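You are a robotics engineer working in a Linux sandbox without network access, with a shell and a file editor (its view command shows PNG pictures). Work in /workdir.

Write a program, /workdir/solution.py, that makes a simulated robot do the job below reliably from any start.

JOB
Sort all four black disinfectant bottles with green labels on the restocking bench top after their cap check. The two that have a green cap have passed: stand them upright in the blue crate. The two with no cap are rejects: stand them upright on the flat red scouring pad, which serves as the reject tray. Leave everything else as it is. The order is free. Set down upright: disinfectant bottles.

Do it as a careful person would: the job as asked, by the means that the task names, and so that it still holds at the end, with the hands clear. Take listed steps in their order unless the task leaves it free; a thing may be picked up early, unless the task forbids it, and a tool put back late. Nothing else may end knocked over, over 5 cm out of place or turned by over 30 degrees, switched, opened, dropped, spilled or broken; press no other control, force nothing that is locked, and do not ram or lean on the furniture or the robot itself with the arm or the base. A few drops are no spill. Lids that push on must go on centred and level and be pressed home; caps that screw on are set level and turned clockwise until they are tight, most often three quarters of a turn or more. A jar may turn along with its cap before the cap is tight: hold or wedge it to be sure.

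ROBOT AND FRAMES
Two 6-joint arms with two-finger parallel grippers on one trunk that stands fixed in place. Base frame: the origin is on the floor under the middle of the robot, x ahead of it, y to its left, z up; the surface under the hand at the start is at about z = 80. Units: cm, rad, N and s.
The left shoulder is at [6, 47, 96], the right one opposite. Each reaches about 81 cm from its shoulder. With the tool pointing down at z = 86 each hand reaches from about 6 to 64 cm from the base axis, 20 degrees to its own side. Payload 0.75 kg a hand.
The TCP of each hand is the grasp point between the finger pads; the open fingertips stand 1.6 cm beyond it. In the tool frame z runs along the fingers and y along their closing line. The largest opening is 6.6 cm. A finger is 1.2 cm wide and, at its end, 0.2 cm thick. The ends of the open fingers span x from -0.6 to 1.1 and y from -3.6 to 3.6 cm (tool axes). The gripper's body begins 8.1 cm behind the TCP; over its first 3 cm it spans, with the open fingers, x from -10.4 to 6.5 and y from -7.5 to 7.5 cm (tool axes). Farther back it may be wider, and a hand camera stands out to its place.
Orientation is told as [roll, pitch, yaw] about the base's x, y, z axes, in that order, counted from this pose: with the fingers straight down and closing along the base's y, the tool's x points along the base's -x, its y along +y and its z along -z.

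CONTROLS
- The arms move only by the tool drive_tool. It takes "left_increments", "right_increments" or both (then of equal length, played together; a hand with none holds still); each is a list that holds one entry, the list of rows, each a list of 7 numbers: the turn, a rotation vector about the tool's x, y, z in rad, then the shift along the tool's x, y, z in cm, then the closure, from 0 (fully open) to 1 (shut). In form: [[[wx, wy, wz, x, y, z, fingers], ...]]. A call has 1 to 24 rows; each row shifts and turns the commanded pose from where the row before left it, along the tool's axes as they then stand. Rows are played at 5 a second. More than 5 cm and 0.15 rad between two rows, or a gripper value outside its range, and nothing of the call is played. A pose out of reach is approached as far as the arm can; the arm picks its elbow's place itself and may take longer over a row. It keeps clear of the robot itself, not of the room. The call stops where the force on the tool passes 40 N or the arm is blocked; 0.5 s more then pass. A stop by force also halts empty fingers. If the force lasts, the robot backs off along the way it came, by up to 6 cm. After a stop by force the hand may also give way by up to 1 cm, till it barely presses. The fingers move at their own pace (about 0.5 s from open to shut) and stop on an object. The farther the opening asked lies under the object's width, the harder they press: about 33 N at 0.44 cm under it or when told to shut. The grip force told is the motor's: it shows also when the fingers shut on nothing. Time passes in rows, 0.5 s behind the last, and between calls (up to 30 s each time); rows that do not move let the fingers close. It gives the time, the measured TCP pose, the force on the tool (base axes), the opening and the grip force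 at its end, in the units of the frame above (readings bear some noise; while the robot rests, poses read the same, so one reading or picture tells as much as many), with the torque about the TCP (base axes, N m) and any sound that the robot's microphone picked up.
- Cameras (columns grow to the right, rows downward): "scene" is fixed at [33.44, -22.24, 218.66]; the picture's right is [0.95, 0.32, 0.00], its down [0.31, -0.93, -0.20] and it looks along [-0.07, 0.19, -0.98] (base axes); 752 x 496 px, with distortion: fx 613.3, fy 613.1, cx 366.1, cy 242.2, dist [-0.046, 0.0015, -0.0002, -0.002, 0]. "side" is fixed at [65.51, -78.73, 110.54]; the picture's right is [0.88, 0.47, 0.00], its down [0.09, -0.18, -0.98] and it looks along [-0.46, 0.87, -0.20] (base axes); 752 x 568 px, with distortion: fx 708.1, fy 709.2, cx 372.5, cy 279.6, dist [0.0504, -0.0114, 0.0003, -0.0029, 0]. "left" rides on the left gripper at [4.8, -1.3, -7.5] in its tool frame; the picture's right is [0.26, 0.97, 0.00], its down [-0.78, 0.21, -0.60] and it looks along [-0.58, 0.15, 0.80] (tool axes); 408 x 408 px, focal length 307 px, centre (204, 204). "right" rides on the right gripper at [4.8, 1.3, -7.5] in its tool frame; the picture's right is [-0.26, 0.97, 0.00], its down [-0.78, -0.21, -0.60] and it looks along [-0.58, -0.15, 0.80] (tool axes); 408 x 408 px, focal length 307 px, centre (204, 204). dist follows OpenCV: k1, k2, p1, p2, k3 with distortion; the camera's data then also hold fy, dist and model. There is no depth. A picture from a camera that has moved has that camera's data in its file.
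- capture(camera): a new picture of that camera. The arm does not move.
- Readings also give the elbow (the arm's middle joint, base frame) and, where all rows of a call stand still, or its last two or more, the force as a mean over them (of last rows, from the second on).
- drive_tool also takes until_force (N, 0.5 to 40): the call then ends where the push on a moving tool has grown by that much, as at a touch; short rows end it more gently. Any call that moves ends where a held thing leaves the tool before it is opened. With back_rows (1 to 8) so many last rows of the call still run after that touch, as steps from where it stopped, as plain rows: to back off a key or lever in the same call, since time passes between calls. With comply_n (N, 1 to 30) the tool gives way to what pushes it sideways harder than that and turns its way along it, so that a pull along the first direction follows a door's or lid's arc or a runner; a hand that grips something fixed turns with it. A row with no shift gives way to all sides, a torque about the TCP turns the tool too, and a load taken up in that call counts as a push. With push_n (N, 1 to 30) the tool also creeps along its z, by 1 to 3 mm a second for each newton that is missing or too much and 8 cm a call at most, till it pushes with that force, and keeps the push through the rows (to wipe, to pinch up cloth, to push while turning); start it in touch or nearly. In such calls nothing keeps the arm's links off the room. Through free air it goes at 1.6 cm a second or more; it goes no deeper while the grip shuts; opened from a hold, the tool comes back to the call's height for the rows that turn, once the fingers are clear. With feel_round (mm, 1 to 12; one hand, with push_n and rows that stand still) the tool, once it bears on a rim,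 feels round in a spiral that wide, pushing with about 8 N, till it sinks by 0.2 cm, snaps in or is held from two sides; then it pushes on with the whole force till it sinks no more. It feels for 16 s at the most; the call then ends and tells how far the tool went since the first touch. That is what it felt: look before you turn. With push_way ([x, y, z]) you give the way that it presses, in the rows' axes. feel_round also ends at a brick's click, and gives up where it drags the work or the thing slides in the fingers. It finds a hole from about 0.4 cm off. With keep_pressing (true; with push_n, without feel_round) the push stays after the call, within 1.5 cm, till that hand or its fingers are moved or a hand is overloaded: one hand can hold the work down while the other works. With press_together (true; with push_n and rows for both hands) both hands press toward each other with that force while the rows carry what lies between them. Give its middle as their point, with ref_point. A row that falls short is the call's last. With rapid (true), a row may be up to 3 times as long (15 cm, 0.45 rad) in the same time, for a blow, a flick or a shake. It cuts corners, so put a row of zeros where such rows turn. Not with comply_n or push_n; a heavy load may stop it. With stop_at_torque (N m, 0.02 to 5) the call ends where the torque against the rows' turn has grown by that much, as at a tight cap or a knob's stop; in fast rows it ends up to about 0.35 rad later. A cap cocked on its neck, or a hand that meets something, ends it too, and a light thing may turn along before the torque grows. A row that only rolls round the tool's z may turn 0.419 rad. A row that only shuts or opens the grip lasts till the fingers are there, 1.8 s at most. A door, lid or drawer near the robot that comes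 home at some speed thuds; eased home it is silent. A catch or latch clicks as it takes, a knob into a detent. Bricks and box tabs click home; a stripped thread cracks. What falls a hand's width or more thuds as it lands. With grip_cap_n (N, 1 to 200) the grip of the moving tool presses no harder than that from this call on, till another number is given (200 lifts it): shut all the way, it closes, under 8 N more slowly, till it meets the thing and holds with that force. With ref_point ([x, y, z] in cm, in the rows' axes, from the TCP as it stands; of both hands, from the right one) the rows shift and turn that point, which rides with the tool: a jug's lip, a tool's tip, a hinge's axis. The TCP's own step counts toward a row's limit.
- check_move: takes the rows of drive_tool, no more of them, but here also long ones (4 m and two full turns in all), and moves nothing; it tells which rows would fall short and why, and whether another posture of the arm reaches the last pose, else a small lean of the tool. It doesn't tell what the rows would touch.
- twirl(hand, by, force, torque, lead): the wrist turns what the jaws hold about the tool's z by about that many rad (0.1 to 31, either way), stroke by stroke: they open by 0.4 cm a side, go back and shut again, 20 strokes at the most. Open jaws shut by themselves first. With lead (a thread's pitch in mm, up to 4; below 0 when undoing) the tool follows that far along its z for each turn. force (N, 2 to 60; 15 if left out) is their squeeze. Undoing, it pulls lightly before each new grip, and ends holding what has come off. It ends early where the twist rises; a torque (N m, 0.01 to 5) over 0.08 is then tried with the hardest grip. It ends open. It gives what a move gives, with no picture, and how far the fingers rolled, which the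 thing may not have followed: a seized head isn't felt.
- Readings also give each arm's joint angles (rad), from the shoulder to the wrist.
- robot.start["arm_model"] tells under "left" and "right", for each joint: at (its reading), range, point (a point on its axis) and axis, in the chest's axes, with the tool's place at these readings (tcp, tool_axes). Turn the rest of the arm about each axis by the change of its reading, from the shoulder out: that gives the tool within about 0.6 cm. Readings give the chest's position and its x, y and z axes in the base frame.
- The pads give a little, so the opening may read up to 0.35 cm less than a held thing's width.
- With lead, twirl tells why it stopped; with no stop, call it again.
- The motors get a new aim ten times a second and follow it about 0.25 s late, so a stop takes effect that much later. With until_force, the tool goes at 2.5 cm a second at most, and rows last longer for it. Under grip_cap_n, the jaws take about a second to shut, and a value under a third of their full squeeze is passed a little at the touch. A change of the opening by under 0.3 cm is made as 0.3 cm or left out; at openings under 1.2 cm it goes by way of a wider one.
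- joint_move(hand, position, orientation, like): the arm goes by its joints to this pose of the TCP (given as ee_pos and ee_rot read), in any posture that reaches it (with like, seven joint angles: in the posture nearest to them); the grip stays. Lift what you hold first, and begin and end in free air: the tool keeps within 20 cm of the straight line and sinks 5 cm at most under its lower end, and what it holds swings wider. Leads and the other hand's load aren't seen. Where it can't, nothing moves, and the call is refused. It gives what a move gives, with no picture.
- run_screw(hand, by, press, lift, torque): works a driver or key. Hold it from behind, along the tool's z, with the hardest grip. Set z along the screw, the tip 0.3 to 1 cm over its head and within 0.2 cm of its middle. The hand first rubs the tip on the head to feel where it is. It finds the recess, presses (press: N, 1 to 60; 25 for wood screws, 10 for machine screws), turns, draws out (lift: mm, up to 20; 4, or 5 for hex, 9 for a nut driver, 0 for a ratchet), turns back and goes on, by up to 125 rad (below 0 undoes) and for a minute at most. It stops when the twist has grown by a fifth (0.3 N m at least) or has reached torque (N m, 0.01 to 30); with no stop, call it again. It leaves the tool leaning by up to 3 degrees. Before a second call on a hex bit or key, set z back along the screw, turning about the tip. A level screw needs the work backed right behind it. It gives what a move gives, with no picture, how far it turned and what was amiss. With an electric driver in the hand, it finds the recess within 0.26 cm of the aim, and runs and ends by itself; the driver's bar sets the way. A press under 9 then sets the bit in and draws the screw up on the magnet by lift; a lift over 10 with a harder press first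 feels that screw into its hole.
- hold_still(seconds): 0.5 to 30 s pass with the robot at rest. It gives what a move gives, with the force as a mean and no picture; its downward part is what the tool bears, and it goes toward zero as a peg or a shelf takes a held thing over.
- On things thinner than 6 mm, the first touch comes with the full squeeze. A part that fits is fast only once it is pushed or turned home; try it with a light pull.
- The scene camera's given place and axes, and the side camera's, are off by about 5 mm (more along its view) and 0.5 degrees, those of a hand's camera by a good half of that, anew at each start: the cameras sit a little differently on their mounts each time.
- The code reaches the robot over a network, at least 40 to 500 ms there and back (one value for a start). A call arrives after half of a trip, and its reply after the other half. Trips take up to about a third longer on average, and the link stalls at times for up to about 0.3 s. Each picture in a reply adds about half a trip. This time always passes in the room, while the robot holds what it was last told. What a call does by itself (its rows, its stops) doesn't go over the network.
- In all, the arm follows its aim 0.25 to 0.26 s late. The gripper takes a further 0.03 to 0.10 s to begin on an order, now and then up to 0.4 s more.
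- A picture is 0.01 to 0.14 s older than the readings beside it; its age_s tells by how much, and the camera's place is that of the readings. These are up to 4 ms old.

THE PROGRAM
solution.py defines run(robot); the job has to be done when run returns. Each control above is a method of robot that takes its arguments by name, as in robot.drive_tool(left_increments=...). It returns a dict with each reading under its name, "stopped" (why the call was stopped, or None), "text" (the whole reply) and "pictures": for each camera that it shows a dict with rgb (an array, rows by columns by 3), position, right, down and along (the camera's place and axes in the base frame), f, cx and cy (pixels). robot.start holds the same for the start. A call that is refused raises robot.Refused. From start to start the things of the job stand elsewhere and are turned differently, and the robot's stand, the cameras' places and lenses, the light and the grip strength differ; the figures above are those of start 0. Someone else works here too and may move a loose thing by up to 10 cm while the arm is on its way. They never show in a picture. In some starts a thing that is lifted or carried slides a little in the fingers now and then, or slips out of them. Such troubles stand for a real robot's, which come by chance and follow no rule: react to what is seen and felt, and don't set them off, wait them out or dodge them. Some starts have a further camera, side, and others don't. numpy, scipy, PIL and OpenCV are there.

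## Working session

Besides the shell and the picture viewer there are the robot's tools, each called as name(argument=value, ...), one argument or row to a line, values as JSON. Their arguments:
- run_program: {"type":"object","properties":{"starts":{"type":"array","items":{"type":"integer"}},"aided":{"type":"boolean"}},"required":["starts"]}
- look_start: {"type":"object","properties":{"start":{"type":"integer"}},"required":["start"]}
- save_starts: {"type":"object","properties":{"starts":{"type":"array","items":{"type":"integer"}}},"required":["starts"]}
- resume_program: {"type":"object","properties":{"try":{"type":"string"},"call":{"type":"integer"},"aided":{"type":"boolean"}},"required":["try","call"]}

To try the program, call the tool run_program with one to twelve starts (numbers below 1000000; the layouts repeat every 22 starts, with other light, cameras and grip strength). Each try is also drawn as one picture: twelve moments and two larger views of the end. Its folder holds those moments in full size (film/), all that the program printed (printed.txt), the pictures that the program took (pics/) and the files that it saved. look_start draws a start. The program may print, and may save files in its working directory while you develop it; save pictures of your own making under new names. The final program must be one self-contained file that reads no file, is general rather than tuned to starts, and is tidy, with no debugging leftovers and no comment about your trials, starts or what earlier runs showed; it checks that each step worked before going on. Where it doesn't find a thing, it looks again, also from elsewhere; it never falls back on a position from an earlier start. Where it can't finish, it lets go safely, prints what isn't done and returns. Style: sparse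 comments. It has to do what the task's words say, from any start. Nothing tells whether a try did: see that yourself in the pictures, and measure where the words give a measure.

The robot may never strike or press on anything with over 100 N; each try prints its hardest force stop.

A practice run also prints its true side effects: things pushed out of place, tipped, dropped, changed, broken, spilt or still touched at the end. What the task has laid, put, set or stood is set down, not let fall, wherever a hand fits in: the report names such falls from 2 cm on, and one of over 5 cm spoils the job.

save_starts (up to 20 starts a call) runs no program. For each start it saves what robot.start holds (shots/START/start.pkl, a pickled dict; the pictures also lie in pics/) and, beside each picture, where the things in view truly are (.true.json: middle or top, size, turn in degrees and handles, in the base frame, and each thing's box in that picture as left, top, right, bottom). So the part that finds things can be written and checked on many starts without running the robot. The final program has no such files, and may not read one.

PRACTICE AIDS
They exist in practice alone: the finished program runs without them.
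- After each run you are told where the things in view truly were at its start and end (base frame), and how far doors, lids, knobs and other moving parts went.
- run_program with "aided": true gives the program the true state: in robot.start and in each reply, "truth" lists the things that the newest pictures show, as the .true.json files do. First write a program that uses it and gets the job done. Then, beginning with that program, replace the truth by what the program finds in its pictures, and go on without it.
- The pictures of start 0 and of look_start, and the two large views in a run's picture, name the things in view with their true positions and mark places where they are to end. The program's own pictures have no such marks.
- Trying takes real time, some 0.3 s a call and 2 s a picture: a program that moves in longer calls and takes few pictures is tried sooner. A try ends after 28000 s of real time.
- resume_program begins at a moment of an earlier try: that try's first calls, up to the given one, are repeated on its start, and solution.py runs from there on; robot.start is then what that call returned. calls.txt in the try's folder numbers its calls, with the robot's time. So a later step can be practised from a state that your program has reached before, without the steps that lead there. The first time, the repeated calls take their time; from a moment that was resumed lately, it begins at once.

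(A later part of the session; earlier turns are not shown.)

```bash
cd /workdir && ls . parts dev runs && wc -l parts/*.py && cat parts/10_head.py parts/20_see.py
```

```text
.:
dev
parts
pics
runs
shots
solution.py
start0

dev:
aided1.py
build.sh
common.py
ed.py
exp1.py
exp2.py
final.py
handstat.py
handtest.py
knock.py
log.py
logs.py
m1.png
m2.png
m3.png
mont.py
parts_v9
plantest.py
regress.py
score.py
seats.py
see.out
seetest.py
summ.py
t.py
t1.py
t2.py
t3.py

parts:
10_head.py
20_see.py
30_plan.py
40_move.py
50_job.py

runs:
003_start14
003_start19
004_start0
004_start13
004_start18
004_start3
005_start0
005_start1
005_start10
005_start13
005_start2
005_start3
005_start4
005_start5
005_start6
005_start7
005_start8
005_start9
006_start47
006_start49
006_start54
006_start60
007_start47
007_start49
007_start54
007_start60
008_start13
008_start4
008_start49
009_start101
009_start102
009_start103
009_start104
009_start105
009_start106
009_start107
009_start49
010_start106
011_start106
012_start106
013_start106
014_start106
015_start104
015_start105
015_start106
015_start107
016_start105
017_start0
017_start1
017_start2
018_start10
018_start16
018_start19
018_start3
   97 parts/10_head.py
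  397 parts/20_see.py
  303 parts/30_plan.py
  122 parts/40_move.py
  319 parts/50_job.py
 1238 total
"""Sort four disinfectant bottles: capped ones into the crate, open ones onto the pad."""
from contextlib import suppress
from copy import copy
from dataclasses import dataclass, field, replace
from itertools import product

import cv2
import numpy as np
from scipy.ndimage import binary_fill_holes, map_coordinates
from scipy.optimize import minimize
from scipy.sparse import coo_matrix
from scipy.sparse.csgraph import dijkstra
from scipy.spatial.transform import Rotation

BENCH_Z = 80.0
PAD_HALF, PAD_TOP = np.array([7.5, 5.0]), BENCH_Z + 0.9
CRATE_HALF, CRATE_INNER = np.array([17.0, 13.0]), np.array([15.1, 11.1])
CRATE_FLOOR, CRATE_RIM = BENCH_Z + 1.2, BENCH_Z + 12.0
BODY_R = 3.1
WAIST_HEIGHT, GRIP_HEIGHT = 7.3, 17.7
UP = np.array([0.0, 0.0, 1.0])
NOWHERE = np.array([500.0, 0.0, 0.0])


@dataclass(eq=False)
class Bottle:
    foot: np.ndarray
    capped: bool
    axis: np.ndarray = field(default_factory=UP.copy)

    @property
    def neck(self):
        return self.foot + GRIP_HEIGHT * self.axis

    @property
    def waist(self):
        return self.foot + WAIST_HEIGHT * self.axis

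    @property
    def lies(self):
        return self.axis[2] < 0.5


@dataclass
class World:
    bottles: list
    pad: np.ndarray  # x, y, heading of the long side
    crate: np.ndarray

    def without(self, bottle):
        return replace(self, bottles=[b for b in self.bottles if b is not bottle])

    def lacks(self, capped):
        return 2 - sum(b.capped == capped for b in self.bottles)


@dataclass
class Clues:
    earlier: list  # bottles seen before
    false_necks: list  # places at which the hand camera found no bottle
    mishap: bool = False  # a bottle may have fallen


def norm(v):
    return np.linalg.norm(v, axis=-1)


def unit(v):
    return v / np.maximum(norm(v), 1e-9)[..., None]


def planar_axes(frame):
    c, s = np.cos(frame[2]), np.sin(frame[2])
    return np.array([[c, s], [-s, c]])


def to_local(frame, xy):
    return (xy[..., :2] - frame[:2]) @ planar_axes(frame).T


def to_base(frame, local):
    return frame[:2] + np.asarray(local) @ planar_axes(frame)


def outside(frame, half, xy):
    """Signed distance from a rectangle."""
    over = np.abs(to_local(frame, xy)) - half
    return norm(np.maximum(over, 0)) + np.minimum(over.max(-1), 0)


def floor_height(world, xy):
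    on_pad = np.where(outside(world.pad, PAD_HALF, xy) < 0, PAD_TOP, BENCH_Z)
    return np.where(outside(world.crate, CRATE_HALF, xy) < 0, CRATE_FLOOR, on_pad)


def distance(xy, places):
    return min((norm(xy[:2] - place[:2]) for place in places), default=np.inf)


# Seeing

DARK, LABEL, CAP, RED, BLUE = range(5)
# Circles (height, radius) whose hulls make up a bottle.
BODY = [(0.1, 2.7), (0.7, 3.08), (11.9, 3.1), (13.9, 2.8), (16.3, 1.4)]
NECK = [(16.3, 1.35), (18.6, 1.35)]
LID = [(16.8, 1.8), (18.8, 1.8), (19.0, 1.65)]
LABEL_R, LABEL_LOW, LABEL_HIGH = 3.0, 3.6, 11.0
# Tool frame, y counted from a finger's inner face: its silhouette in the hand camera, and its root.
FINGER_EDGE = np.array([(1.34, 1.38, -1.17), (0.86, 0.0, 1.5), (-0.1, -0.05, 1.4), (-1.11, 0.22, -1.44)])
FINGER_ROOT = np.array([(-1.7, 0.2, -5.0), (1.7, 3.5, -5.0), (-1.7, 3.5, -5.0)])
SEARCH_X, SEARCH_Y = (23.0, 82.0), (-56.0, 56.0)


def without_cast(rgb):
    tint = np.log(rgb[::4, ::4] + 5).reshape(-1, 3)
    tint -= tint.mean(1, keepdims=True)
    greys = tint[np.ptp(tint, axis=1) < 0.6]
    return rgb * np.exp(-np.median(greys, axis=0)) if len(greys) else rgb


class View:
    def __init__(self, picture):
        self.eye = np.array(picture["position"], float)
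        self.frame = np.array([picture["right"], picture["down"], picture["along"]], float)
        self.focal = np.array([picture["f"], picture.get("fy", picture["f"])])
        self.centre = np.array([picture["cx"], picture["cy"]]) - 0.5
        self.lens = picture.get("dist", np.zeros(5))
        r, g, b = cv2.split(without_cast(cv2.GaussianBlur(np.float32(picture["rgb"]), (0, 0), 0.8)))
        bright = np.maximum(np.maximum(r, g), b) + 10
        self.maps = np.dstack([
            np.log(np.percentile(bright, 70) / bright) / 0.7,
            np.clip(np.minimum(np.minimum(g - b, 2.5 * (r - b)), 5 * (g - r)) / (0.45 * bright), 0, 1.5),
            np.clip(np.minimum(np.minimum(g - r, 1.8 * (g - b)), g + 2 * b - 3 * r) / (0.45 * bright), 0, 1.5),
            np.clip(np.minimum(r - b, r + b - 2 * g) / (0.45 * bright), 0, 1.5) * (r > b),
            np.clip(np.minimum(b - r, 1.5 * b - 2 * g + 0.5 * r) / (0.36 * bright), 0, 1.5)]).astype(np.float32)
        self.hidden = np.zeros(r.shape, np.uint8)

    def project(self, points):
        local = (points - self.eye) @ self.frame.T
        x, y = np.moveaxis(np.clip(local[..., :2] / np.maximum(local[..., 2:], 0.5), -1.5, 1.5), -1, 0)
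        k1, k2, p1, p2, k3 = self.lens
        r2 = x * x + y * y
        gain = 1 + r2 * (k1 + r2 * (k2 + r2 * k3)) + 2 * p1 * y + 2 * p2 * x
        return np.stack([x * gain + p2 * r2, y * gain + p1 * r2], -1) * self.focal + self.centre

    def pixels_per_cm(self, points):
        return self.focal[0] / np.maximum((points - self.eye) @ self.frame[2], 1.0)

    def at(self, pixels, kind):
        where = np.broadcast_arrays(pixels[..., 1], pixels[..., 0], kind)
        return map_coordinates(self.maps, where, order=1, mode="nearest")

    def shows(self, pixels):
        return map_coordinates(self.hidden, [pixels[..., 1], pixels[..., 0]], order=0, cval=1) == 0

    def cover(self, mask, points, grow=1):
        hull = cv2.convexHull(np.int32(self.project(points).round()))
        cv2.fillConvexPoly(mask, hull, 1)
        cv2.polylines(mask, [hull], True, 1, grow)

    def hide_balls(self, centres, radii):
        for centre, radius in zip(centres, radii + 1.2):
            if unit(centre - self.eye) @ self.frame[2] > 0.6:
                pixel = np.int32(self.project(centre)).tolist()
                cv2.circle(self.hidden, pixel, int(radius * self.pixels_per_cm(centre)), 1, -1)


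def square_to(axis):
    """Two directions across an axis; across a level one, the second is level too."""
    first = unit(np.cross(axis, [0.0, 1.0, 0.0] if abs(axis[1]) < 0.8 else [1.0, 0.0, 0.0]))
    return np.array([first, np.cross(axis, first)])


def rings(circles, foot, axis=UP, count=40):
    angle = np.linspace(0, 2 * np.pi, count, endpoint=False)
    spokes = np.c_[np.cos(angle), np.sin(angle)] @ square_to(axis)
    return np.vstack([foot + height * axis + radius * spokes for height, radius in circles])


def outline(view, bottle):
    """Points on a bottle's visible edges, their outward normals in the picture and the colour inside."""
    foot, axis, capped = bottle.foot, bottle.axis, bottle.capped
    solids = [rings(circles, foot, axis) for circles in (BODY, LID if capped else NECK)]
    shadows = [np.float32(view.project(solid)) for solid in solids]
    hulls = [cv2.convexHull(shadow, returnPoints=False)[:, 0] for shadow in shadows]

    def clear_of(part, points):
        hull = shadows[part][hulls[part]]
        return np.array([cv2.pointPolygonTest(hull, p, True) < -1 for p in view.project(points).tolist()], bool)

    edges = []
    for part, (solid, shadow, hull) in enumerate(zip(solids, shadows, hulls)):
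        loop = np.r_[hull, hull[0]]
        run = np.r_[0, np.cumsum(norm(np.diff(shadow[loop], axis=0)))]
        marks = np.linspace(0, run[-1], 40 if part else 90, endpoint=False)
        near = view.pixels_per_cm(solid[loop])
        points = np.stack([np.interp(marks, run, c * near) / np.interp(marks, run, near) for c in solid[loop].T], -1)
        pixels = view.project(points)
        normals = unit(np.roll(pixels, -1, 0) - np.roll(pixels, 1, 0))[:, ::-1] * [1, -1]
        normals *= np.sign((normals * (pixels - pixels.mean(0))).sum())
        height = (points - foot) @ axis
        kinds = np.where((height > LABEL_LOW) & (height < LABEL_HIGH), LABEL, CAP if part and capped else DARK)
        keep = clear_of(1 - part, points) | (kinds == CAP) & (unit(view.eye - bottle.neck) @ axis > -0.6)
        edges.append((points[keep], normals[keep], kinds[keep]))
    for height, way in ((LABEL_LOW, -1), (LABEL_HIGH, 1)):
        points = rings([(height, LABEL_R)], foot, axis)
        facing = (unit(points - foot - height * axis) * unit(view.eye - points)).sum(-1) > 0.2
        points = points[facing & clear_of(1, points)]
        edges.append((points, unit(view.project(points + way * axis) - view.project(points)),
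                      np.full(len(points), LABEL)))
    points, normals, kinds = (np.concatenate(column) for column in zip(*edges))
    if norm(np.cross(axis, unit(view.eye - foot))) < 0.15:
        kinds[kinds == LABEL] = DARK
    return points, normals, kinds


def edge_support(view, points, normals, kinds, reach):
    """Share of the edge points in view at which the picture changes as it should."""
    pixels = view.project(points)
    step = view.at(pixels - reach * normals, kinds) - view.at(pixels + reach * normals, kinds)
    seen = view.shows(pixels)
    return (np.clip(step / 0.5, -0.5, 1) * seen).sum(-1) / (seen.sum(-1) + 4)


def edge_step(view, points, normals, kinds, span, offset, spread, levers=0, axis=UP):
    """Improve an offset (shift x, y, z, two tilts) by the picture's edges within span pixels of the points."""
    pixels = view.project(points)
    steps = np.arange(-span, span + 0.01, 0.5)
    line = pixels[:, None] + steps[:, None] * normals[:, None]
    fall = view.at(line - normals[:, None], kinds[:, None]) - view.at(line + normals[:, None], kinds[:, None])
    vote = np.maximum(fall * np.exp(-0.5 * (steps / span) ** 2), 1e-3) ** 6
    miss = vote @ steps / vote.sum(1)
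    weight = np.clip(fall.max(1) / 0.2 - 0.3, 0, 1) * view.shows(pixels)
    slope = np.stack([((view.project(points + 0.01 * e) - pixels) * normals).sum(-1) / 0.01 for e in np.eye(3)], -1)
    slope = np.c_[slope, slope @ square_to(axis).T * levers]
    prior, change = np.diag(12 / np.square(spread)), np.zeros(5)
    for _ in range(4):
        trust = weight / (1 + ((miss - slope @ change) / (0.3 * span)) ** 2) ** 2
        change = np.linalg.solve(slope.T * trust @ slope + prior, slope.T @ (trust * miss) - prior @ offset)
    return offset + change


def fit_bottle(view, guess, spread, reach, shift=(0, 0, 0)):
    """Fit a bottle's outline. spread: how far the neck (x, y, z) and the axis (two tilts) may be off."""
    def placed():
        axis = unit(guess.axis + offset[3:] @ square_to(guess.axis))
        return Bottle(guess.neck + offset[:3] - GRIP_HEIGHT * axis, guess.capped, axis)

    offset = np.r_[shift, 0.0, 0.0]
    for share in (1.0, 0.7, 0.5, 0.3, 0.2, 0.15):
        bottle = placed()
        edges = outline(view, bottle)
        span = max(share * reach * view.pixels_per_cm(guess.neck), 2.5)
        levers = (edges[0] - bottle.neck) @ bottle.axis[:, None]
        offset = edge_step(view, *edges, span, offset, spread, levers, guess.axis)
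    return placed(), edge_support(view, *outline(view, placed()), 2.5)


def likeness(view, feet, axis=UP):
    """How well the colours suit a bottle with its foot at these places, and how much of it is in view."""
    sight = unit(view.eye - feet - 9 * axis)
    across = unit(np.cross(axis, sight + 1e-6))
    toward = np.cross(across, axis)
    height, radius, rise, turn = np.array([
        (*band, turn) for turn in np.radians(np.arange(0, 360, 40)) for band in
        [(1.8, 3.1, 0), (4.8, 3, 0), (7.3, 3, 0), (9.8, 3, 0), (12.7, 3, 0.15), (15, 2.1, 0.55)]]).T[..., None]
    spokes = np.cos(turn) * toward[:, None] + np.sin(turn) * across[:, None]
    pixels = view.project(feet[:, None] + height * axis + radius * spokes)
    area = np.maximum(((np.cos(rise) * spokes + np.sin(rise) * axis) * sight[:, None]).sum(-1) - 0.1, 0) * radius[:, 0]
    labelled = (height[:, 0] > LABEL_LOW) & (height[:, 0] < LABEL_HIGH)
    green, cap = (np.clip(2 * view.at(pixels, kind), 0, 1) for kind in (LABEL, CAP))
    sides = [feet + z * axis + 4.3 * way * across for z in (2, 12) for way in (-1, 1)]
    ends = [feet + z * axis + way * (3.2 * np.cross(sight, across) + 3 * across * side)
            for z, way in ((0, -1), (14, 1)) for side in (-1, 1)]
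    around = np.percentile(view.at(view.project(np.stack(sides + ends, 1)), DARK), 40, axis=1)
    black = np.clip((view.at(pixels, DARK) - np.maximum(around, 0.4)[:, None]) / 0.7, 0, 1)
    match = np.where(labelled, green, np.maximum(black * (1 - green), cap * (height[:, 0] > 12)))
    seen = area * view.shows(pixels)
    return (match * seen).sum(1) / (seen.sum(1) + 1e-6), seen.sum(1) / area.sum(1)


def cap_share(view, feet, axis=UP):
    crown = rings([(18.0, 0.6), (18.6, 1.0)], np.zeros(3), axis, 8)
    return np.mean(view.at(view.project(feet[..., None, :] + crown), CAP) > 0.5, -1)


def obscured(view, bottle, world):
    """The view without what the crate's walls and nearer bottles hide of this bottle."""
    view = copy(view)
    view.hidden = view.hidden.copy()
    for other in world.bottles:
        if norm((other.foot - view.eye)[:2]) < norm((bottle.foot - view.eye)[:2]):
            cover_bottle(view, view.hidden, other)
    corners = crate_box(world.crate)
    for a, b in ((0, 1), (1, 2), (2, 3), (3, 0)):
        facing = np.cross(corners[b] - corners[a], UP)
        if ((view.eye - corners[a]) @ facing) * ((bottle.foot - corners[a]) @ facing) < 0:
            view.cover(view.hidden, corners[[a, b, a + 4, b + 4]], 5)
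    return view


def examine(view, bottle, world, reach=0.8):
    """The bottle as fitted to a far view, how well it matches, and the share of it that is in sight."""
    view = obscured(view, bottle, world)
    foot = np.r_[bottle.foot[:2], floor_height(world, bottle.foot) + BODY_R * bottle.lies]
    spread = [2 * reach, 2 * reach, 1e-3, 1e-4, 0.2 if bottle.lies else 1e-4]
    bottle, edges = fit_bottle(view, replace(bottle, foot=foot), spread, reach)
    (match,), (seen,) = likeness(view, bottle.foot[None], bottle.axis)
    return bottle, match * edges, seen


def bottle_candidates(view, world):
    xy = np.stack(np.meshgrid(np.arange(*SEARCH_X), np.arange(*SEARCH_Y)), -1).reshape(-1, 2)
    feet = np.c_[xy, floor_height(world, xy)]
    match, seen = likeness(view, feet)
    cap = cap_share(view, feet)
    promise = match * np.minimum(seen / 0.5, 1) * np.maximum(outside(world.crate, CRATE_HALF, xy) > 1.5, 2 * cap)
    candidates = []
    while len(candidates) < 16 and promise.max() > 0.35:
        best = promise.argmax()
        promise[norm(xy - xy[best]) < 3.5] = 0
        candidates.append(examine(view, Bottle(feet[best], bool(cap[best] > 0.25)), world, 1.2)[0])
    return [b for b in candidates if b.foot[0] > SEARCH_X[0]]


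def fallen_candidates(view, world):
    explained = view.hidden.copy()
    for bottle in world.bottles:
        cover_bottle(view, explained, bottle)
    green = cv2.blur(np.float32((view.maps[..., LABEL] > 0.4) & (explained == 0)), (15, 15))
    xy = np.stack(np.meshgrid(np.arange(SEARCH_X[0] - 8, SEARCH_X[1]), np.arange(*SEARCH_Y)), -1).reshape(-1, 2)
    labels = np.c_[xy, floor_height(world, xy) + BODY_R]
    labels = labels[map_coordinates(green, view.project(labels).T[::-1], order=0) > 0.2]
    guesses = []
    for heading in np.radians(np.arange(0, 360, 10)) if len(labels) else []:
        axis = np.array([np.cos(heading), np.sin(heading), 0])
        feet = labels - WAIST_HEIGHT * axis
        match, seen = likeness(view, feet, axis)
        foot = feet[np.argmax(match * np.minimum(seen / 0.5, 1))]
        guesses.append(Bottle(foot, bool(cap_share(view, foot, axis) > 0.25), axis))
    fits = [examine(view, guess, world, 1.5) for guess in guesses]
    return [bottle for bottle, score, _ in fits if score > 0.4 and view.shows(view.project(bottle.neck[None]))]


def spot_bottles(view, world, clues):
    """Add the bottles that the world lacks."""
    def rate(candidate):
        bottle, score, seen = examine(view, candidate, world)
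        expected = any(norm(b.neck - bottle.neck) < 2 for b in clues.earlier if b.capped == bottle.capped)
        doubted = sum(norm(neck - bottle.neck) < 2 for neck in clues.false_necks)
        cap = cap_share(view, bottle.foot, bottle.axis)
        score *= min(seen / 0.3, 1) * (1.7 * cap if bottle.capped else 1 - cap)
        return bottle, score * 1.7 ** expected * 0.55 ** doubted

    def admit(candidates, enough):
        while True:
            taken = [b.waist for b in world.bottles]
            rated = [rate(b) for b in candidates if world.lacks(b.capped)]
            rated = [(b, score) for b, score in rated if distance(b.waist, taken) > 5.3]
            candidates = [b for b, _ in rated]
            best, score = max(rated, key=lambda pair: pair[1], default=(None, 0))
            if score < enough:
                return candidates
            world.bottles.append(best)

    world, first = replace(world, bottles=list(world.bottles)), len(world.bottles)
    unsure = admit(clues.earlier + bottle_candidates(view, world), 0.7)
    if clues.mishap and len(world.bottles) < 4:
        unsure += fallen_candidates(view, world)
    admit(unsure, 0.3)
    for i in range(first, len(world.bottles)):
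        world.bottles[i] = examine(view, world.bottles[i], world)[0]
    return world


def cover_bottle(view, mask, bottle, grow=3):
    for circles in (BODY, LID):
        view.cover(mask, rings(circles, bottle.foot, bottle.axis), grow)


def box(frame, half, top, taper=0.0):
    corners = np.array([[-1, -1], [-1, 1], [1, 1], [1, -1]])
    return np.vstack([np.c_[to_base(frame, corners * (half - inset)), np.full(4, z)]
                      for inset, z in ((taper, BENCH_Z), (0, top))])


def pad_box(frame):
    return box(frame, PAD_HALF, PAD_TOP)


def crate_box(frame):
    return box(frame, CRATE_HALF, CRATE_RIM, 1.0)


def spot_box(view, colour, corners, hidden):
    """Place and heading of a coloured box, or NOWHERE."""
    mask = np.uint8(view.maps[..., colour] > 0.5)
    closed = cv2.morphologyEx(cv2.morphologyEx(mask, cv2.MORPH_OPEN, np.ones((3, 3))), cv2.MORPH_CLOSE, np.ones((5, 5)))
    inside = np.maximum(np.clip(2 * view.maps[..., colour] - 0.6, 0, 1), binary_fill_holes(closed) & (closed == 0))
    weight = np.where(hidden, inside, 2 * inside - 1)
    running = np.pad(np.cumsum(weight, 1), ((1, 1), (1, 0)))
    share = (np.arange(40)[:, None, None] + 0.5) / 40

    def fill(frame):
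        hull = cv2.convexHull(np.float32(view.project(corners(frame))))[:, 0].astype(float)
        sides = np.roll(hull, -1, 0) - hull
        line = hull + share * sides
        total = map_coordinates(running, [line[..., 1] + 1, line[..., 0] + 0.5], order=1, mode="nearest")
        return total.mean(0) @ sides[:, 1], line[..., 0].mean(0) @ sides[:, 1]

    shape = corners(np.zeros(3))
    xy = np.stack(np.meshgrid(np.arange(*SEARCH_X), np.arange(*SEARCH_Y)), -1)
    pixels = view.project(np.dstack([xy, np.full(xy.shape[:2], shape[:, 2].mean())]))
    plan = map_coordinates(inside, [pixels[..., 1], pixels[..., 0]], order=1)
    middle = xy.reshape(-1, 2)[cv2.GaussianBlur(plan, (0, 0), 0.7 * shape[:, 1].max(), borderType=cv2.BORDER_CONSTANT).argmax()]

    def climb(frame, size, tries):
        simplex = frame + size * np.vstack([np.zeros(3), np.diag([1, 1, 0.1])])
        return minimize(lambda f: -fill(f)[0], frame, method="Nelder-Mead",
                        options={"initial_simplex": simplex, "maxfev": tries, "xatol": 0.005, "fatol": 0.5})

    rough = min((climb(np.r_[middle, turn], 2.5, 70) for turn in np.arange(6) * np.pi / 6), key=lambda r: r.fun)
    frame = climb(rough.x, 0.5, 150).x
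    total, area = fill(frame)
    return frame if total > 0.15 * area > 20 and frame[0] < SEARCH_X[1] else NOWHERE


def spot_pad(view, world):
    hidden = view.hidden | (view.maps[..., [LABEL, CAP, BLUE]].max(-1) > 0.7) | (view.maps[..., DARK] > 1.5)
    for bottle in world.bottles:
        cover_bottle(view, hidden, bottle)
    return spot_box(view, RED, pad_box, hidden)


def spot_missing(view, world, clues):
    """Add what this view shows of the things that the world still lacks."""
    if world.crate is NOWHERE:
        world = replace(world, crate=spot_box(view, BLUE, crate_box, view.hidden))
    if world.pad is not NOWHERE:
        return spot_bottles(view, world, clues)
    world = spot_bottles(view, replace(world, pad=spot_pad(view, world)), clues)
    return replace(world, pad=spot_pad(view, world))


def spot_changes(view, world):
    """Bring the world up to date from a partly hidden view, going only by what shows at a new place."""
    def latest(colour, corners, old, new):
        before, after = np.zeros((2, *view.hidden.shape), np.uint8)
        view.cover(before, corners(old), 7)
        view.cover(after, corners(new))
        gained = np.sum((view.maps[..., colour] > 0.5) & (after > before))
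        return new if new is not NOWHERE and gained > 3 * view.pixels_per_cm(corners(old)[0]) ** 2 else old

    world = replace(world, pad=latest(RED, pad_box, world.pad, spot_pad(view, world)),
                    crate=latest(BLUE, crate_box, world.crate, spot_box(view, BLUE, crate_box, view.hidden)))
    known = [b.foot for b in world.bottles]
    rated = [examine(view, b, world) for b in bottle_candidates(view, replace(world, bottles=[]))]
    new = [b for b, score, seen in rated if score > 0.45 and seen > 0.5 and distance(b.foot, known) > 2]
    return replace(world, bottles=world.bottles + new)


def hide_fingers(view, tcp, axes, width):
    for side in (-1, 1):
        corners = (np.vstack([FINGER_EDGE, FINGER_ROOT]) + [0, width / 2, 0]) * [1, side, 1]
        view.cover(view.hidden, tcp + corners @ axes.T, 11)


def mounting_error(view, tcp, axes):
    """How far a hand camera sits from its given place, in the tool frame, going by the open fingers."""
    points, normals = [], []
    for side in (-1, 1):
        corners = tcp + ((FINGER_EDGE + [0, 3.3, 0]) * [1, side, 1]) @ axes.T
        for a, b, count in zip(corners, corners[1:], (16, 10, 16)):
            points += list(np.linspace(a, b, count + 2)[1:-1])
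            normals += [side * unit(view.project(b) - view.project(a))[::-1] * [-1, 1]] * count
    offset = np.zeros(5)
    for span in (22, 16, 10, 6, 4):
        offset = edge_step(view, points + offset[:3], np.array(normals), np.full(len(points), DARK), span,
                           offset, np.full(5, 0.4))
    return -offset[:3] @ axes


def sight_bottle(view, guess, reach):
    """A bottle close to the camera, within reach of the guess, and the fit's support."""
    span = np.arange(-reach, reach + 0.01, reach / 7)
    shifts = np.array([s for s in product(span, span, np.arange(-2.5, 2.1, 0.5)) if norm(s[:2]) <= reach])
    points, normals, kinds = outline(view, guess)
    promise = edge_support(view, points + shifts[:, None], normals, kinds, 0.4 * view.pixels_per_cm(guess.neck))
    fits = []
    for _ in range(3):
        shift = shifts[promise.argmax()]
        promise[norm(shifts - shift) < 0.4 * reach] = -1
        fits.append(fit_bottle(view, guess, [reach, reach, 1.5, 0.08, 0.08], 0.6, shift))
    return max(fits, key=lambda fit: fit[1])
```

```bash
cd /workdir && cat parts/30_plan.py
```

```text
# Planning. A pose is [x, y, z, swing, lean]: the tool leans out from straight down,
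# in a direction that is swung from the one pointing away from the shoulder.

SHOULDER = {"left": np.array([6.0, 47.0, 96.0]), "right": np.array([6.0, -47.0, 96.0])}
UPPER_ARM, FOREARM, WRIST_TO_TCP = 30.6, 30.0, 20.0
TOOL_DOWN = np.diag([-1.0, 1.0, -1.0])
SAG, LIFT, TRAVEL_Z = 1.5, 4.5, 107.0
# Balls (x, y, z, radius in the tool frame) that cover the open gripper.
HAND_BALLS = np.array(
    [[x, side * y, z, r] for side in (-1, 1) for x, y, z, r in
     [(0.2, 3.4, 0.8, 0.8), (0, 4.0, -2.4, 1.5), (0, 4.5, -6.0, 2.4), (0, 5.2, -10.0, 3.1), (0, 1.8, -10.0, 3.1)]]
    + [[5.0, 0, -8.8, 2.2], [-8.0, 0, -13.0, 4.0], [0, 0, -15.0, 3.6], [0, 0, -20.0, 4.0]])


def tool_axes(hand, pose):
    away = pose[..., :2] - SHOULDER[hand][:2]
    heading = np.arctan2(away[..., 1], away[..., 0]) + pose[..., 3]
    ch, sh, cl, sl = np.cos(heading), np.sin(heading), np.cos(pose[..., 4]), np.sin(pose[..., 4])
    columns = [(-cl * ch, -cl * sh, -sl), (-sh, ch, 0 * ch), (sl * ch, sl * sh, -cl)]
    return np.stack([np.stack(c, -1) for c in columns], -1)


def swing_for(hand, place, heading):
    away = place - SHOULDER[hand]
    return (heading - np.arctan2(away[..., 1], away[..., 0]) + np.pi) % (2 * np.pi) - np.pi


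def posture(hand, pose):
    """Whether the arm reaches the poses well inside its joint ranges, its elbow, and how far it stretches."""
    along = tool_axes(hand, pose)[..., 2]
    wrist = pose[..., :3] - WRIST_TO_TCP * along
    span = wrist - SHOULDER[hand]
    out = unit(span * [1, 1, 0])
    bend = np.arccos(np.clip((norm(span) ** 2 - UPPER_ARM ** 2 - FOREARM ** 2) / (2 * UPPER_ARM * FOREARM), -1, 1))
    upper = np.arccos(unit(span)[..., 2]) - np.arctan2(FOREARM * np.sin(bend), UPPER_ARM + FOREARM * np.cos(bend))
    elbow = SHOULDER[hand] + UPPER_ARM * (np.sin(upper)[..., None] * out + np.cos(upper)[..., None] * UP)
    fore, side = unit(wrist - elbow), np.cross(UP, out)
    pitch = np.arccos(np.clip((fore * along).sum(-1), -1, 1))
    roll = np.arctan2((side * along).sum(-1), (np.cross(side, fore) * along).sum(-1))
    steady = (np.abs(pose[..., 3]) < 1e-3) | ((pitch > 0.2) & (np.abs(roll) < 2.0))
    reached = ((norm(span) < 58) & (norm(span[..., :2]) > 9) & (bend < 2.55) & (upper > -0.9)
               & (pitch < 2.1) & steady)
    return reached, elbow, norm(span)


def arm_balls(hand, tcp, axes, elbow):
    wrist = tcp - WRIST_TO_TCP * axes[..., 2]
    share = np.linspace(0.15, 1, 6)[:, None]
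    links = [a[..., None, :] + share * (elbow - a)[..., None, :] for a in (wrist, SHOULDER[hand])]
    on_hand = tcp[..., None, :] + np.einsum("...ij,kj->...ki", axes, HAND_BALLS[:, :3])
    return np.concatenate([on_hand] + links, -2), np.r_[HAND_BALLS[:, 3], np.full(2 * len(share), 3.8)]


def gap(world, points, radius=0.0):
    """Distance from the things on the bench to level discs at these points."""
    def apart(level, top):
        return np.hypot(np.maximum(level - radius, 0), np.maximum(points[..., 2] - top, 0))

    wall = np.maximum(outside(world.crate, CRATE_HALF, points), -outside(world.crate, CRATE_INNER, points))
    gaps = [apart(wall, CRATE_RIM)]
    for bottle in world.bottles:
        off, axis = (points - bottle.foot)[..., :2], bottle.axis[:2]
        level = norm(off - np.clip(off @ axis, 0, GRIP_HEIGHT)[..., None] * axis)
        tiers = [(BODY_R, BODY_R)] if bottle.lies else [(BODY_R, 14.5), (1.8, 19.0)]
        gaps += [apart(level - width, bottle.foot[2] + height) for width, height in tiers]
    return np.min(gaps, 0)


def room(hand, pose, world, loaded=False):
    """Clearance of the arm, and of the bottle that it holds; below zero where out of reach."""
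    reached, elbow, _ = posture(hand, pose)
    centres, radii = arm_balls(hand, pose[..., :3], tool_axes(hand, pose), elbow)
    free = (gap(world, centres) - radii).min(-1)
    if loaded:
        free = np.minimum(free, gap(world, pose[..., :3] - (GRIP_HEIGHT + SAG) * UP, BODY_R))
    return np.where(reached, free, -1.0)


def shifted(pose, by):
    moved = np.array(pose, float)
    moved[..., :3] += by
    return moved


def overhead(pose):
    return shifted(pose, max(TRAVEL_Z - pose[2], 0) * UP)


def grip_poses(foot):
    angles = product(np.radians([0, -20, 20, -40, 40]), np.radians(np.arange(15, 81, 5)))
    return np.array([np.r_[foot + GRIP_HEIGHT * UP, swing, lean] for swing, lean in angles])


def way_out(hand, pose):
    """From a bottle's neck back along the fingers and up."""
    axes = tool_axes(hand, pose)
    back = (0.25 * axes[..., 0] - axes[..., 2]) * [1, 1, 0]
    return [pose, shifted(pose, 4.0 * back + 3.8 * UP), shifted(pose, 8.5 * back + 8.0 * UP)]


def densify(path, step=1.0):
    legs = [np.linspace(a, b, int(norm((b - a)[:3]) / step) + 2)[1:] for a, b in zip(path[:-1], path[1:])]
    return np.vstack([path[0]] + legs)


def beyond_known(world, places, points):
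    """Signed distance from the part of the bench that lies between the job's things and these places."""
    corners = [p[:2] for p in (*places, world.pad, world.crate, *(b.foot for b in world.bottles))]
    hull = cv2.convexHull(np.float32(corners))
    return np.array([-cv2.pointPolygonTest(hull, xy, True) for xy in points[:, :2].tolist()])


def carry_path(hand, start, goal, world):
    """The way for a held bottle, round or over the other things, or None."""
    def toll(poses):
        stray = beyond_known(world, [start, goal], poses)
        free = np.full(len(poses), -1.0)
        free[stray < 9] = room(hand, poses[stray < 9], world, loaded=True)
        price = 1 + 1.5 * np.maximum(4 - free, 0) ** 2 + 0.5 * np.maximum(stray - 2, 0) + 0.2 * (poses[:, 2] - low)
        at_end = np.minimum(norm(poses - start), norm(poses - goal)) < 2
        return np.where((free > 0.7) | at_end, price, np.inf)

    def cost(path):
        poses = densify(path)
        return (toll(poses[1:]) * np.maximum(norm(np.diff(poses[:, :3], axis=0)), 1e-6)).sum()

    low = min(start[2], goal[2])
    grid = np.stack(np.meshgrid(np.arange(24, 82, 2.0), np.arange(-56, 57, 2.0), low + np.arange(0, 21, 4.0),
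                                start[3], start[4], indexing="ij"), -1)[:, :, :, 0, 0]
    nodes = grid.reshape(-1, 5)
    price = toll(nodes)
    index = np.pad(np.where(np.isfinite(price), np.arange(len(nodes)), -1).reshape(grid.shape[:3]), 1,
                   constant_values=-1)
    pairs = np.hstack([np.stack([index.ravel(), np.roll(index, step, (0, 1, 2)).ravel()])
                       for step in product((-1, 0, 1), repeat=3) if step > (0, 0, 0)])
    a, b = pairs[:, (pairs >= 0).all(0)]
    graph = coo_matrix((norm(nodes[a] - nodes[b]) * (price[a] + price[b]) / 2, (a, b)), shape=(len(nodes),) * 2)
    first, last = (np.argmin(norm(nodes - end) + 0.05 * price) for end in (start, goal))
    length, before = dijkstra(graph, directed=False, indices=last, return_predecessors=True)
    if not np.isfinite(length[first]):
        return None
    chain = [first]
    while chain[-1] != last:
        chain.append(before[chain[-1]])
    rough = [start] + list(nodes[chain]) + [goal]
    legs = [cost(rough[i:i + 2]) for i in range(len(rough) - 1)]
    path, i = [start], 0
    while i < len(legs):
        i = next(j for j in range(len(legs), i, -1)
                 if j == i + 1 or cost([rough[i], rough[j]]) < 1.02 * sum(legs[i:j]))
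        path.append(rough[i])
    return path if np.isfinite(cost(path)) else None


def in_place(bottle, world, slack):
    if bottle.lies:
        return False
    if bottle.capped:
        return outside(world.crate, CRATE_INNER, bottle.foot) < -1
    return outside(world.pad, PAD_HALF, bottle.foot) < slack - BODY_R


def free_spots(capped, hand, world):
    """Places for a bottle's foot in the crate or on the pad, the best first."""
    if capped:
        spots = [np.r_[to_base(world.crate, local), CRATE_FLOOR]
                 for local in product((-9.0, -5.5, 5.5, 9.0), (-4.5, 0.0, 4.5))]
        spots = [s for s in spots if gap(world, s, BODY_R) > 2.5]
        return sorted(spots, key=lambda s: 0.1 * norm(s - SHOULDER[hand]) - min(gap(world, s, BODY_R), 6))
    spots, outward = [], np.linspace(0, 0.6, 7)
    for corner in product((-1, 1), repeat=2):
        line = np.c_[to_base(world.pad, np.c_[3.7 + outward, 0.9 + 1.3 * outward] * corner), np.full(7, PAD_TOP)]
        spots += list(line[gap(world, line, BODY_R) > 1.3 - outward][:1])
    return sorted(spots, key=lambda s: -0.05 * norm(s - SHOULDER[hand]) - min(gap(world, s, BODY_R), 3))


def bench_spots(world, origin):
    """Free places on the bench for a bottle that came from origin."""
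    spots = np.array([origin] + [(x, y, BENCH_Z) for x in range(30, 55, 4) for y in range(-28, 29, 4)])
    free = ((gap(world, spots, BODY_R) > 3.5) & (outside(world.pad, PAD_HALF, spots) > 5)
            & (outside(world.crate, CRATE_HALF, spots) > 0) & (beyond_known(world, [origin], spots) < 0))
    free[0] = gap(world, origin, BODY_R) > 0.3
    spots[:, 2] = floor_height(world, spots)
    return list(spots[free])


@dataclass(eq=False)
class Move:
    hand: str
    bottle: Bottle
    pick: np.ndarray
    put: np.ndarray
    cost: float


def grip_room(hand, poses, world):
    marks = np.array([shifted(poses, LIFT * UP)] + way_out(hand, poses))
    return room(hand, np.concatenate([marks, (marks[1:] + marks[:-1]) / 2]), world).min(0)


def options(hand, bottle, spots, world):
    """Grips with which this hand can both take the bottle and stand it on one of the spots."""
    rest = world.without(bottle)
    picks = grip_poses(bottle.foot)
    at_pick = grip_room(hand, picks, rest)
    usable = at_pick > 1
    for rank, spot in enumerate(spots if usable.any() else []):
        puts = grip_poses(spot)[usable]
        free = np.minimum(at_pick[usable], grip_room(hand, puts, rest))
        stretch = posture(hand, shifted([picks[usable], puts], LIFT * UP))[2].max(0)
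        costs = (puts[:, 4] + 0.6 * np.abs(puts[:, 3]) + 0.05 * rank + 0.4 * np.maximum(2.5 - free, 0)
                 + 0.12 * np.maximum(stretch - 56.5, 0))
        for i in np.flatnonzero(free > 1):
            yield Move(hand, bottle, picks[usable][i], puts[i], costs[i])


def sorting_moves(world, bottles):
    return (move for b in bottles for hand in SHOULDER
            for move in options(hand, b, free_spots(b.capped, hand, world.without(b)), world))


def outcome(move, world):
    placed = Bottle(move.put[:3] - GRIP_HEIGHT * UP, move.bottle.capped)
    return replace(world, bottles=world.without(move.bottle).bottles + [placed])


def can_carry(move, world):
    ends = (shifted(pose, LIFT * UP) for pose in (move.pick, move.put))
    return carry_path(move.hand, *ends, world.without(move.bottle)) is not None


def next_move(world, waiting):
    """The move that is easiest together with the one that it leaves for the other bottle of its kind."""
    for capped in (False, True):
        kind = [b for b in waiting if b.capped == capped]
        ranked, tried = [], {}
        for move in sorted(sorting_moves(world, kind), key=lambda m: m.cost):
            key = (move.bottle, *move.put[:2].round(1))
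            if key not in tried:
                others = [b for b in kind if b is not move.bottle]
                tried[key] = min((m.cost for m in sorting_moves(outcome(move, world), others)), default=9 * len(others))
            ranked.append((move.cost ** 2 + tried[key] ** 2, move))
        for _, move in sorted(ranked, key=lambda r: r[0])[:25]:
            if can_carry(move, world):
                return move
    return None


def righting_arc(hand, bottle, heading, lean, world):
    """Poses that swing a lying bottle up over its foot, drawing the foot back where it lacks room."""
    level = unit(bottle.axis * [1, 1, 0])
    hinge = np.r_[bottle.foot[:2], floor_height(world, bottle.foot)]
    draw = next((d for d in range(9) if gap(world, hinge + (d - BODY_R) * level, BODY_R) > 1), 9)
    rise = np.linspace(np.arcsin(bottle.axis[2]), np.pi / 2, 7)[:, None]
    necks = (hinge + draw * np.sin(rise) * level + GRIP_HEIGHT * (np.cos(rise) * level + np.sin(rise) * UP)
             + BODY_R * (np.cos(rise) * UP - np.sin(rise) * level))
    return np.c_[necks, swing_for(hand, necks, heading), np.full(len(necks), lean)]


def righting_move(world, vacated):
    """A move that stands a fallen bottle up again. vacated: places where bottles stood before."""
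    moves = []
    for bottle, hand, way, lean in product([b for b in world.bottles if b.lies], SHOULDER, (-1, 1),
                                           np.radians([-15, 0, 15, 30, 40])):
        rest = world.without(bottle)
        arc = righting_arc(hand, bottle, np.arctan2(way * bottle.axis[1], way * bottle.axis[0]), lean, rest)
        away = way_out(hand, arc[0])
        free = room(hand, densify([overhead(away[2]), *away[:0:-1], *arc, shifted(arc[-1], LIFT * UP)]), rest).min()
        if free < 0.7 or np.abs(arc[:, 3]).max() > 2.3:
            continue
        spots = free_spots(bottle.capped, hand, rest) + bench_spots(rest, (vacated or [bottle.foot])[-1])
        puts = np.array([np.r_[spot + GRIP_HEIGHT * UP, arc[-1, 3:]] for spot in spots]).reshape(-1, 5)
        cost = abs(lean - 0.26) + 0.2 * (way + abs(arc[0, 3])) + 0.4 * max(2.5 - free, 0)
        moves += [(Move(hand, bottle, arc[0], put, cost + 0.03 * norm(put - arc[-1])), arc[-1])
                  for put in puts[grip_room(hand, puts, rest) > 1]]
    ranked = sorted(moves, key=lambda pair: pair[0].cost)[:15]
    return next((move for move, upright in ranked if can_carry(replace(move, pick=upright), world)), None)


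def relay_move(world, waiting):
    """A move to a place on the bench from which a bottle can then be sorted."""
    for bottle in waiting:
        spots = bench_spots(world.without(bottle), bottle.foot)
        moves = [min(options(hand, bottle, [spot], world), key=lambda m: m.cost, default=None)
                 for hand in SHOULDER for spot in spots]
        ranked = []
        for move in filter(None, moves):
            after = outcome(move, world)
            ranked += [(max(move.cost, m.cost), move) for m in sorting_moves(after, after.bottles[-1:])]
        for move in list(dict.fromkeys(move for _, move in sorted(ranked, key=lambda r: r[0])))[:10]:
            if can_carry(move, world):
                return move
    return None


def unsorted(world, slack):
    waiting = [b for b in world.bottles if not in_place(b, world, slack)]
    placed = replace(world, bottles=[b for b in world.bottles if b not in waiting])
    if placed.lacks(False) and not free_spots(False, "right", placed):
        waiting += [b for b in placed.bottles if not b.capped]
    return waiting
```

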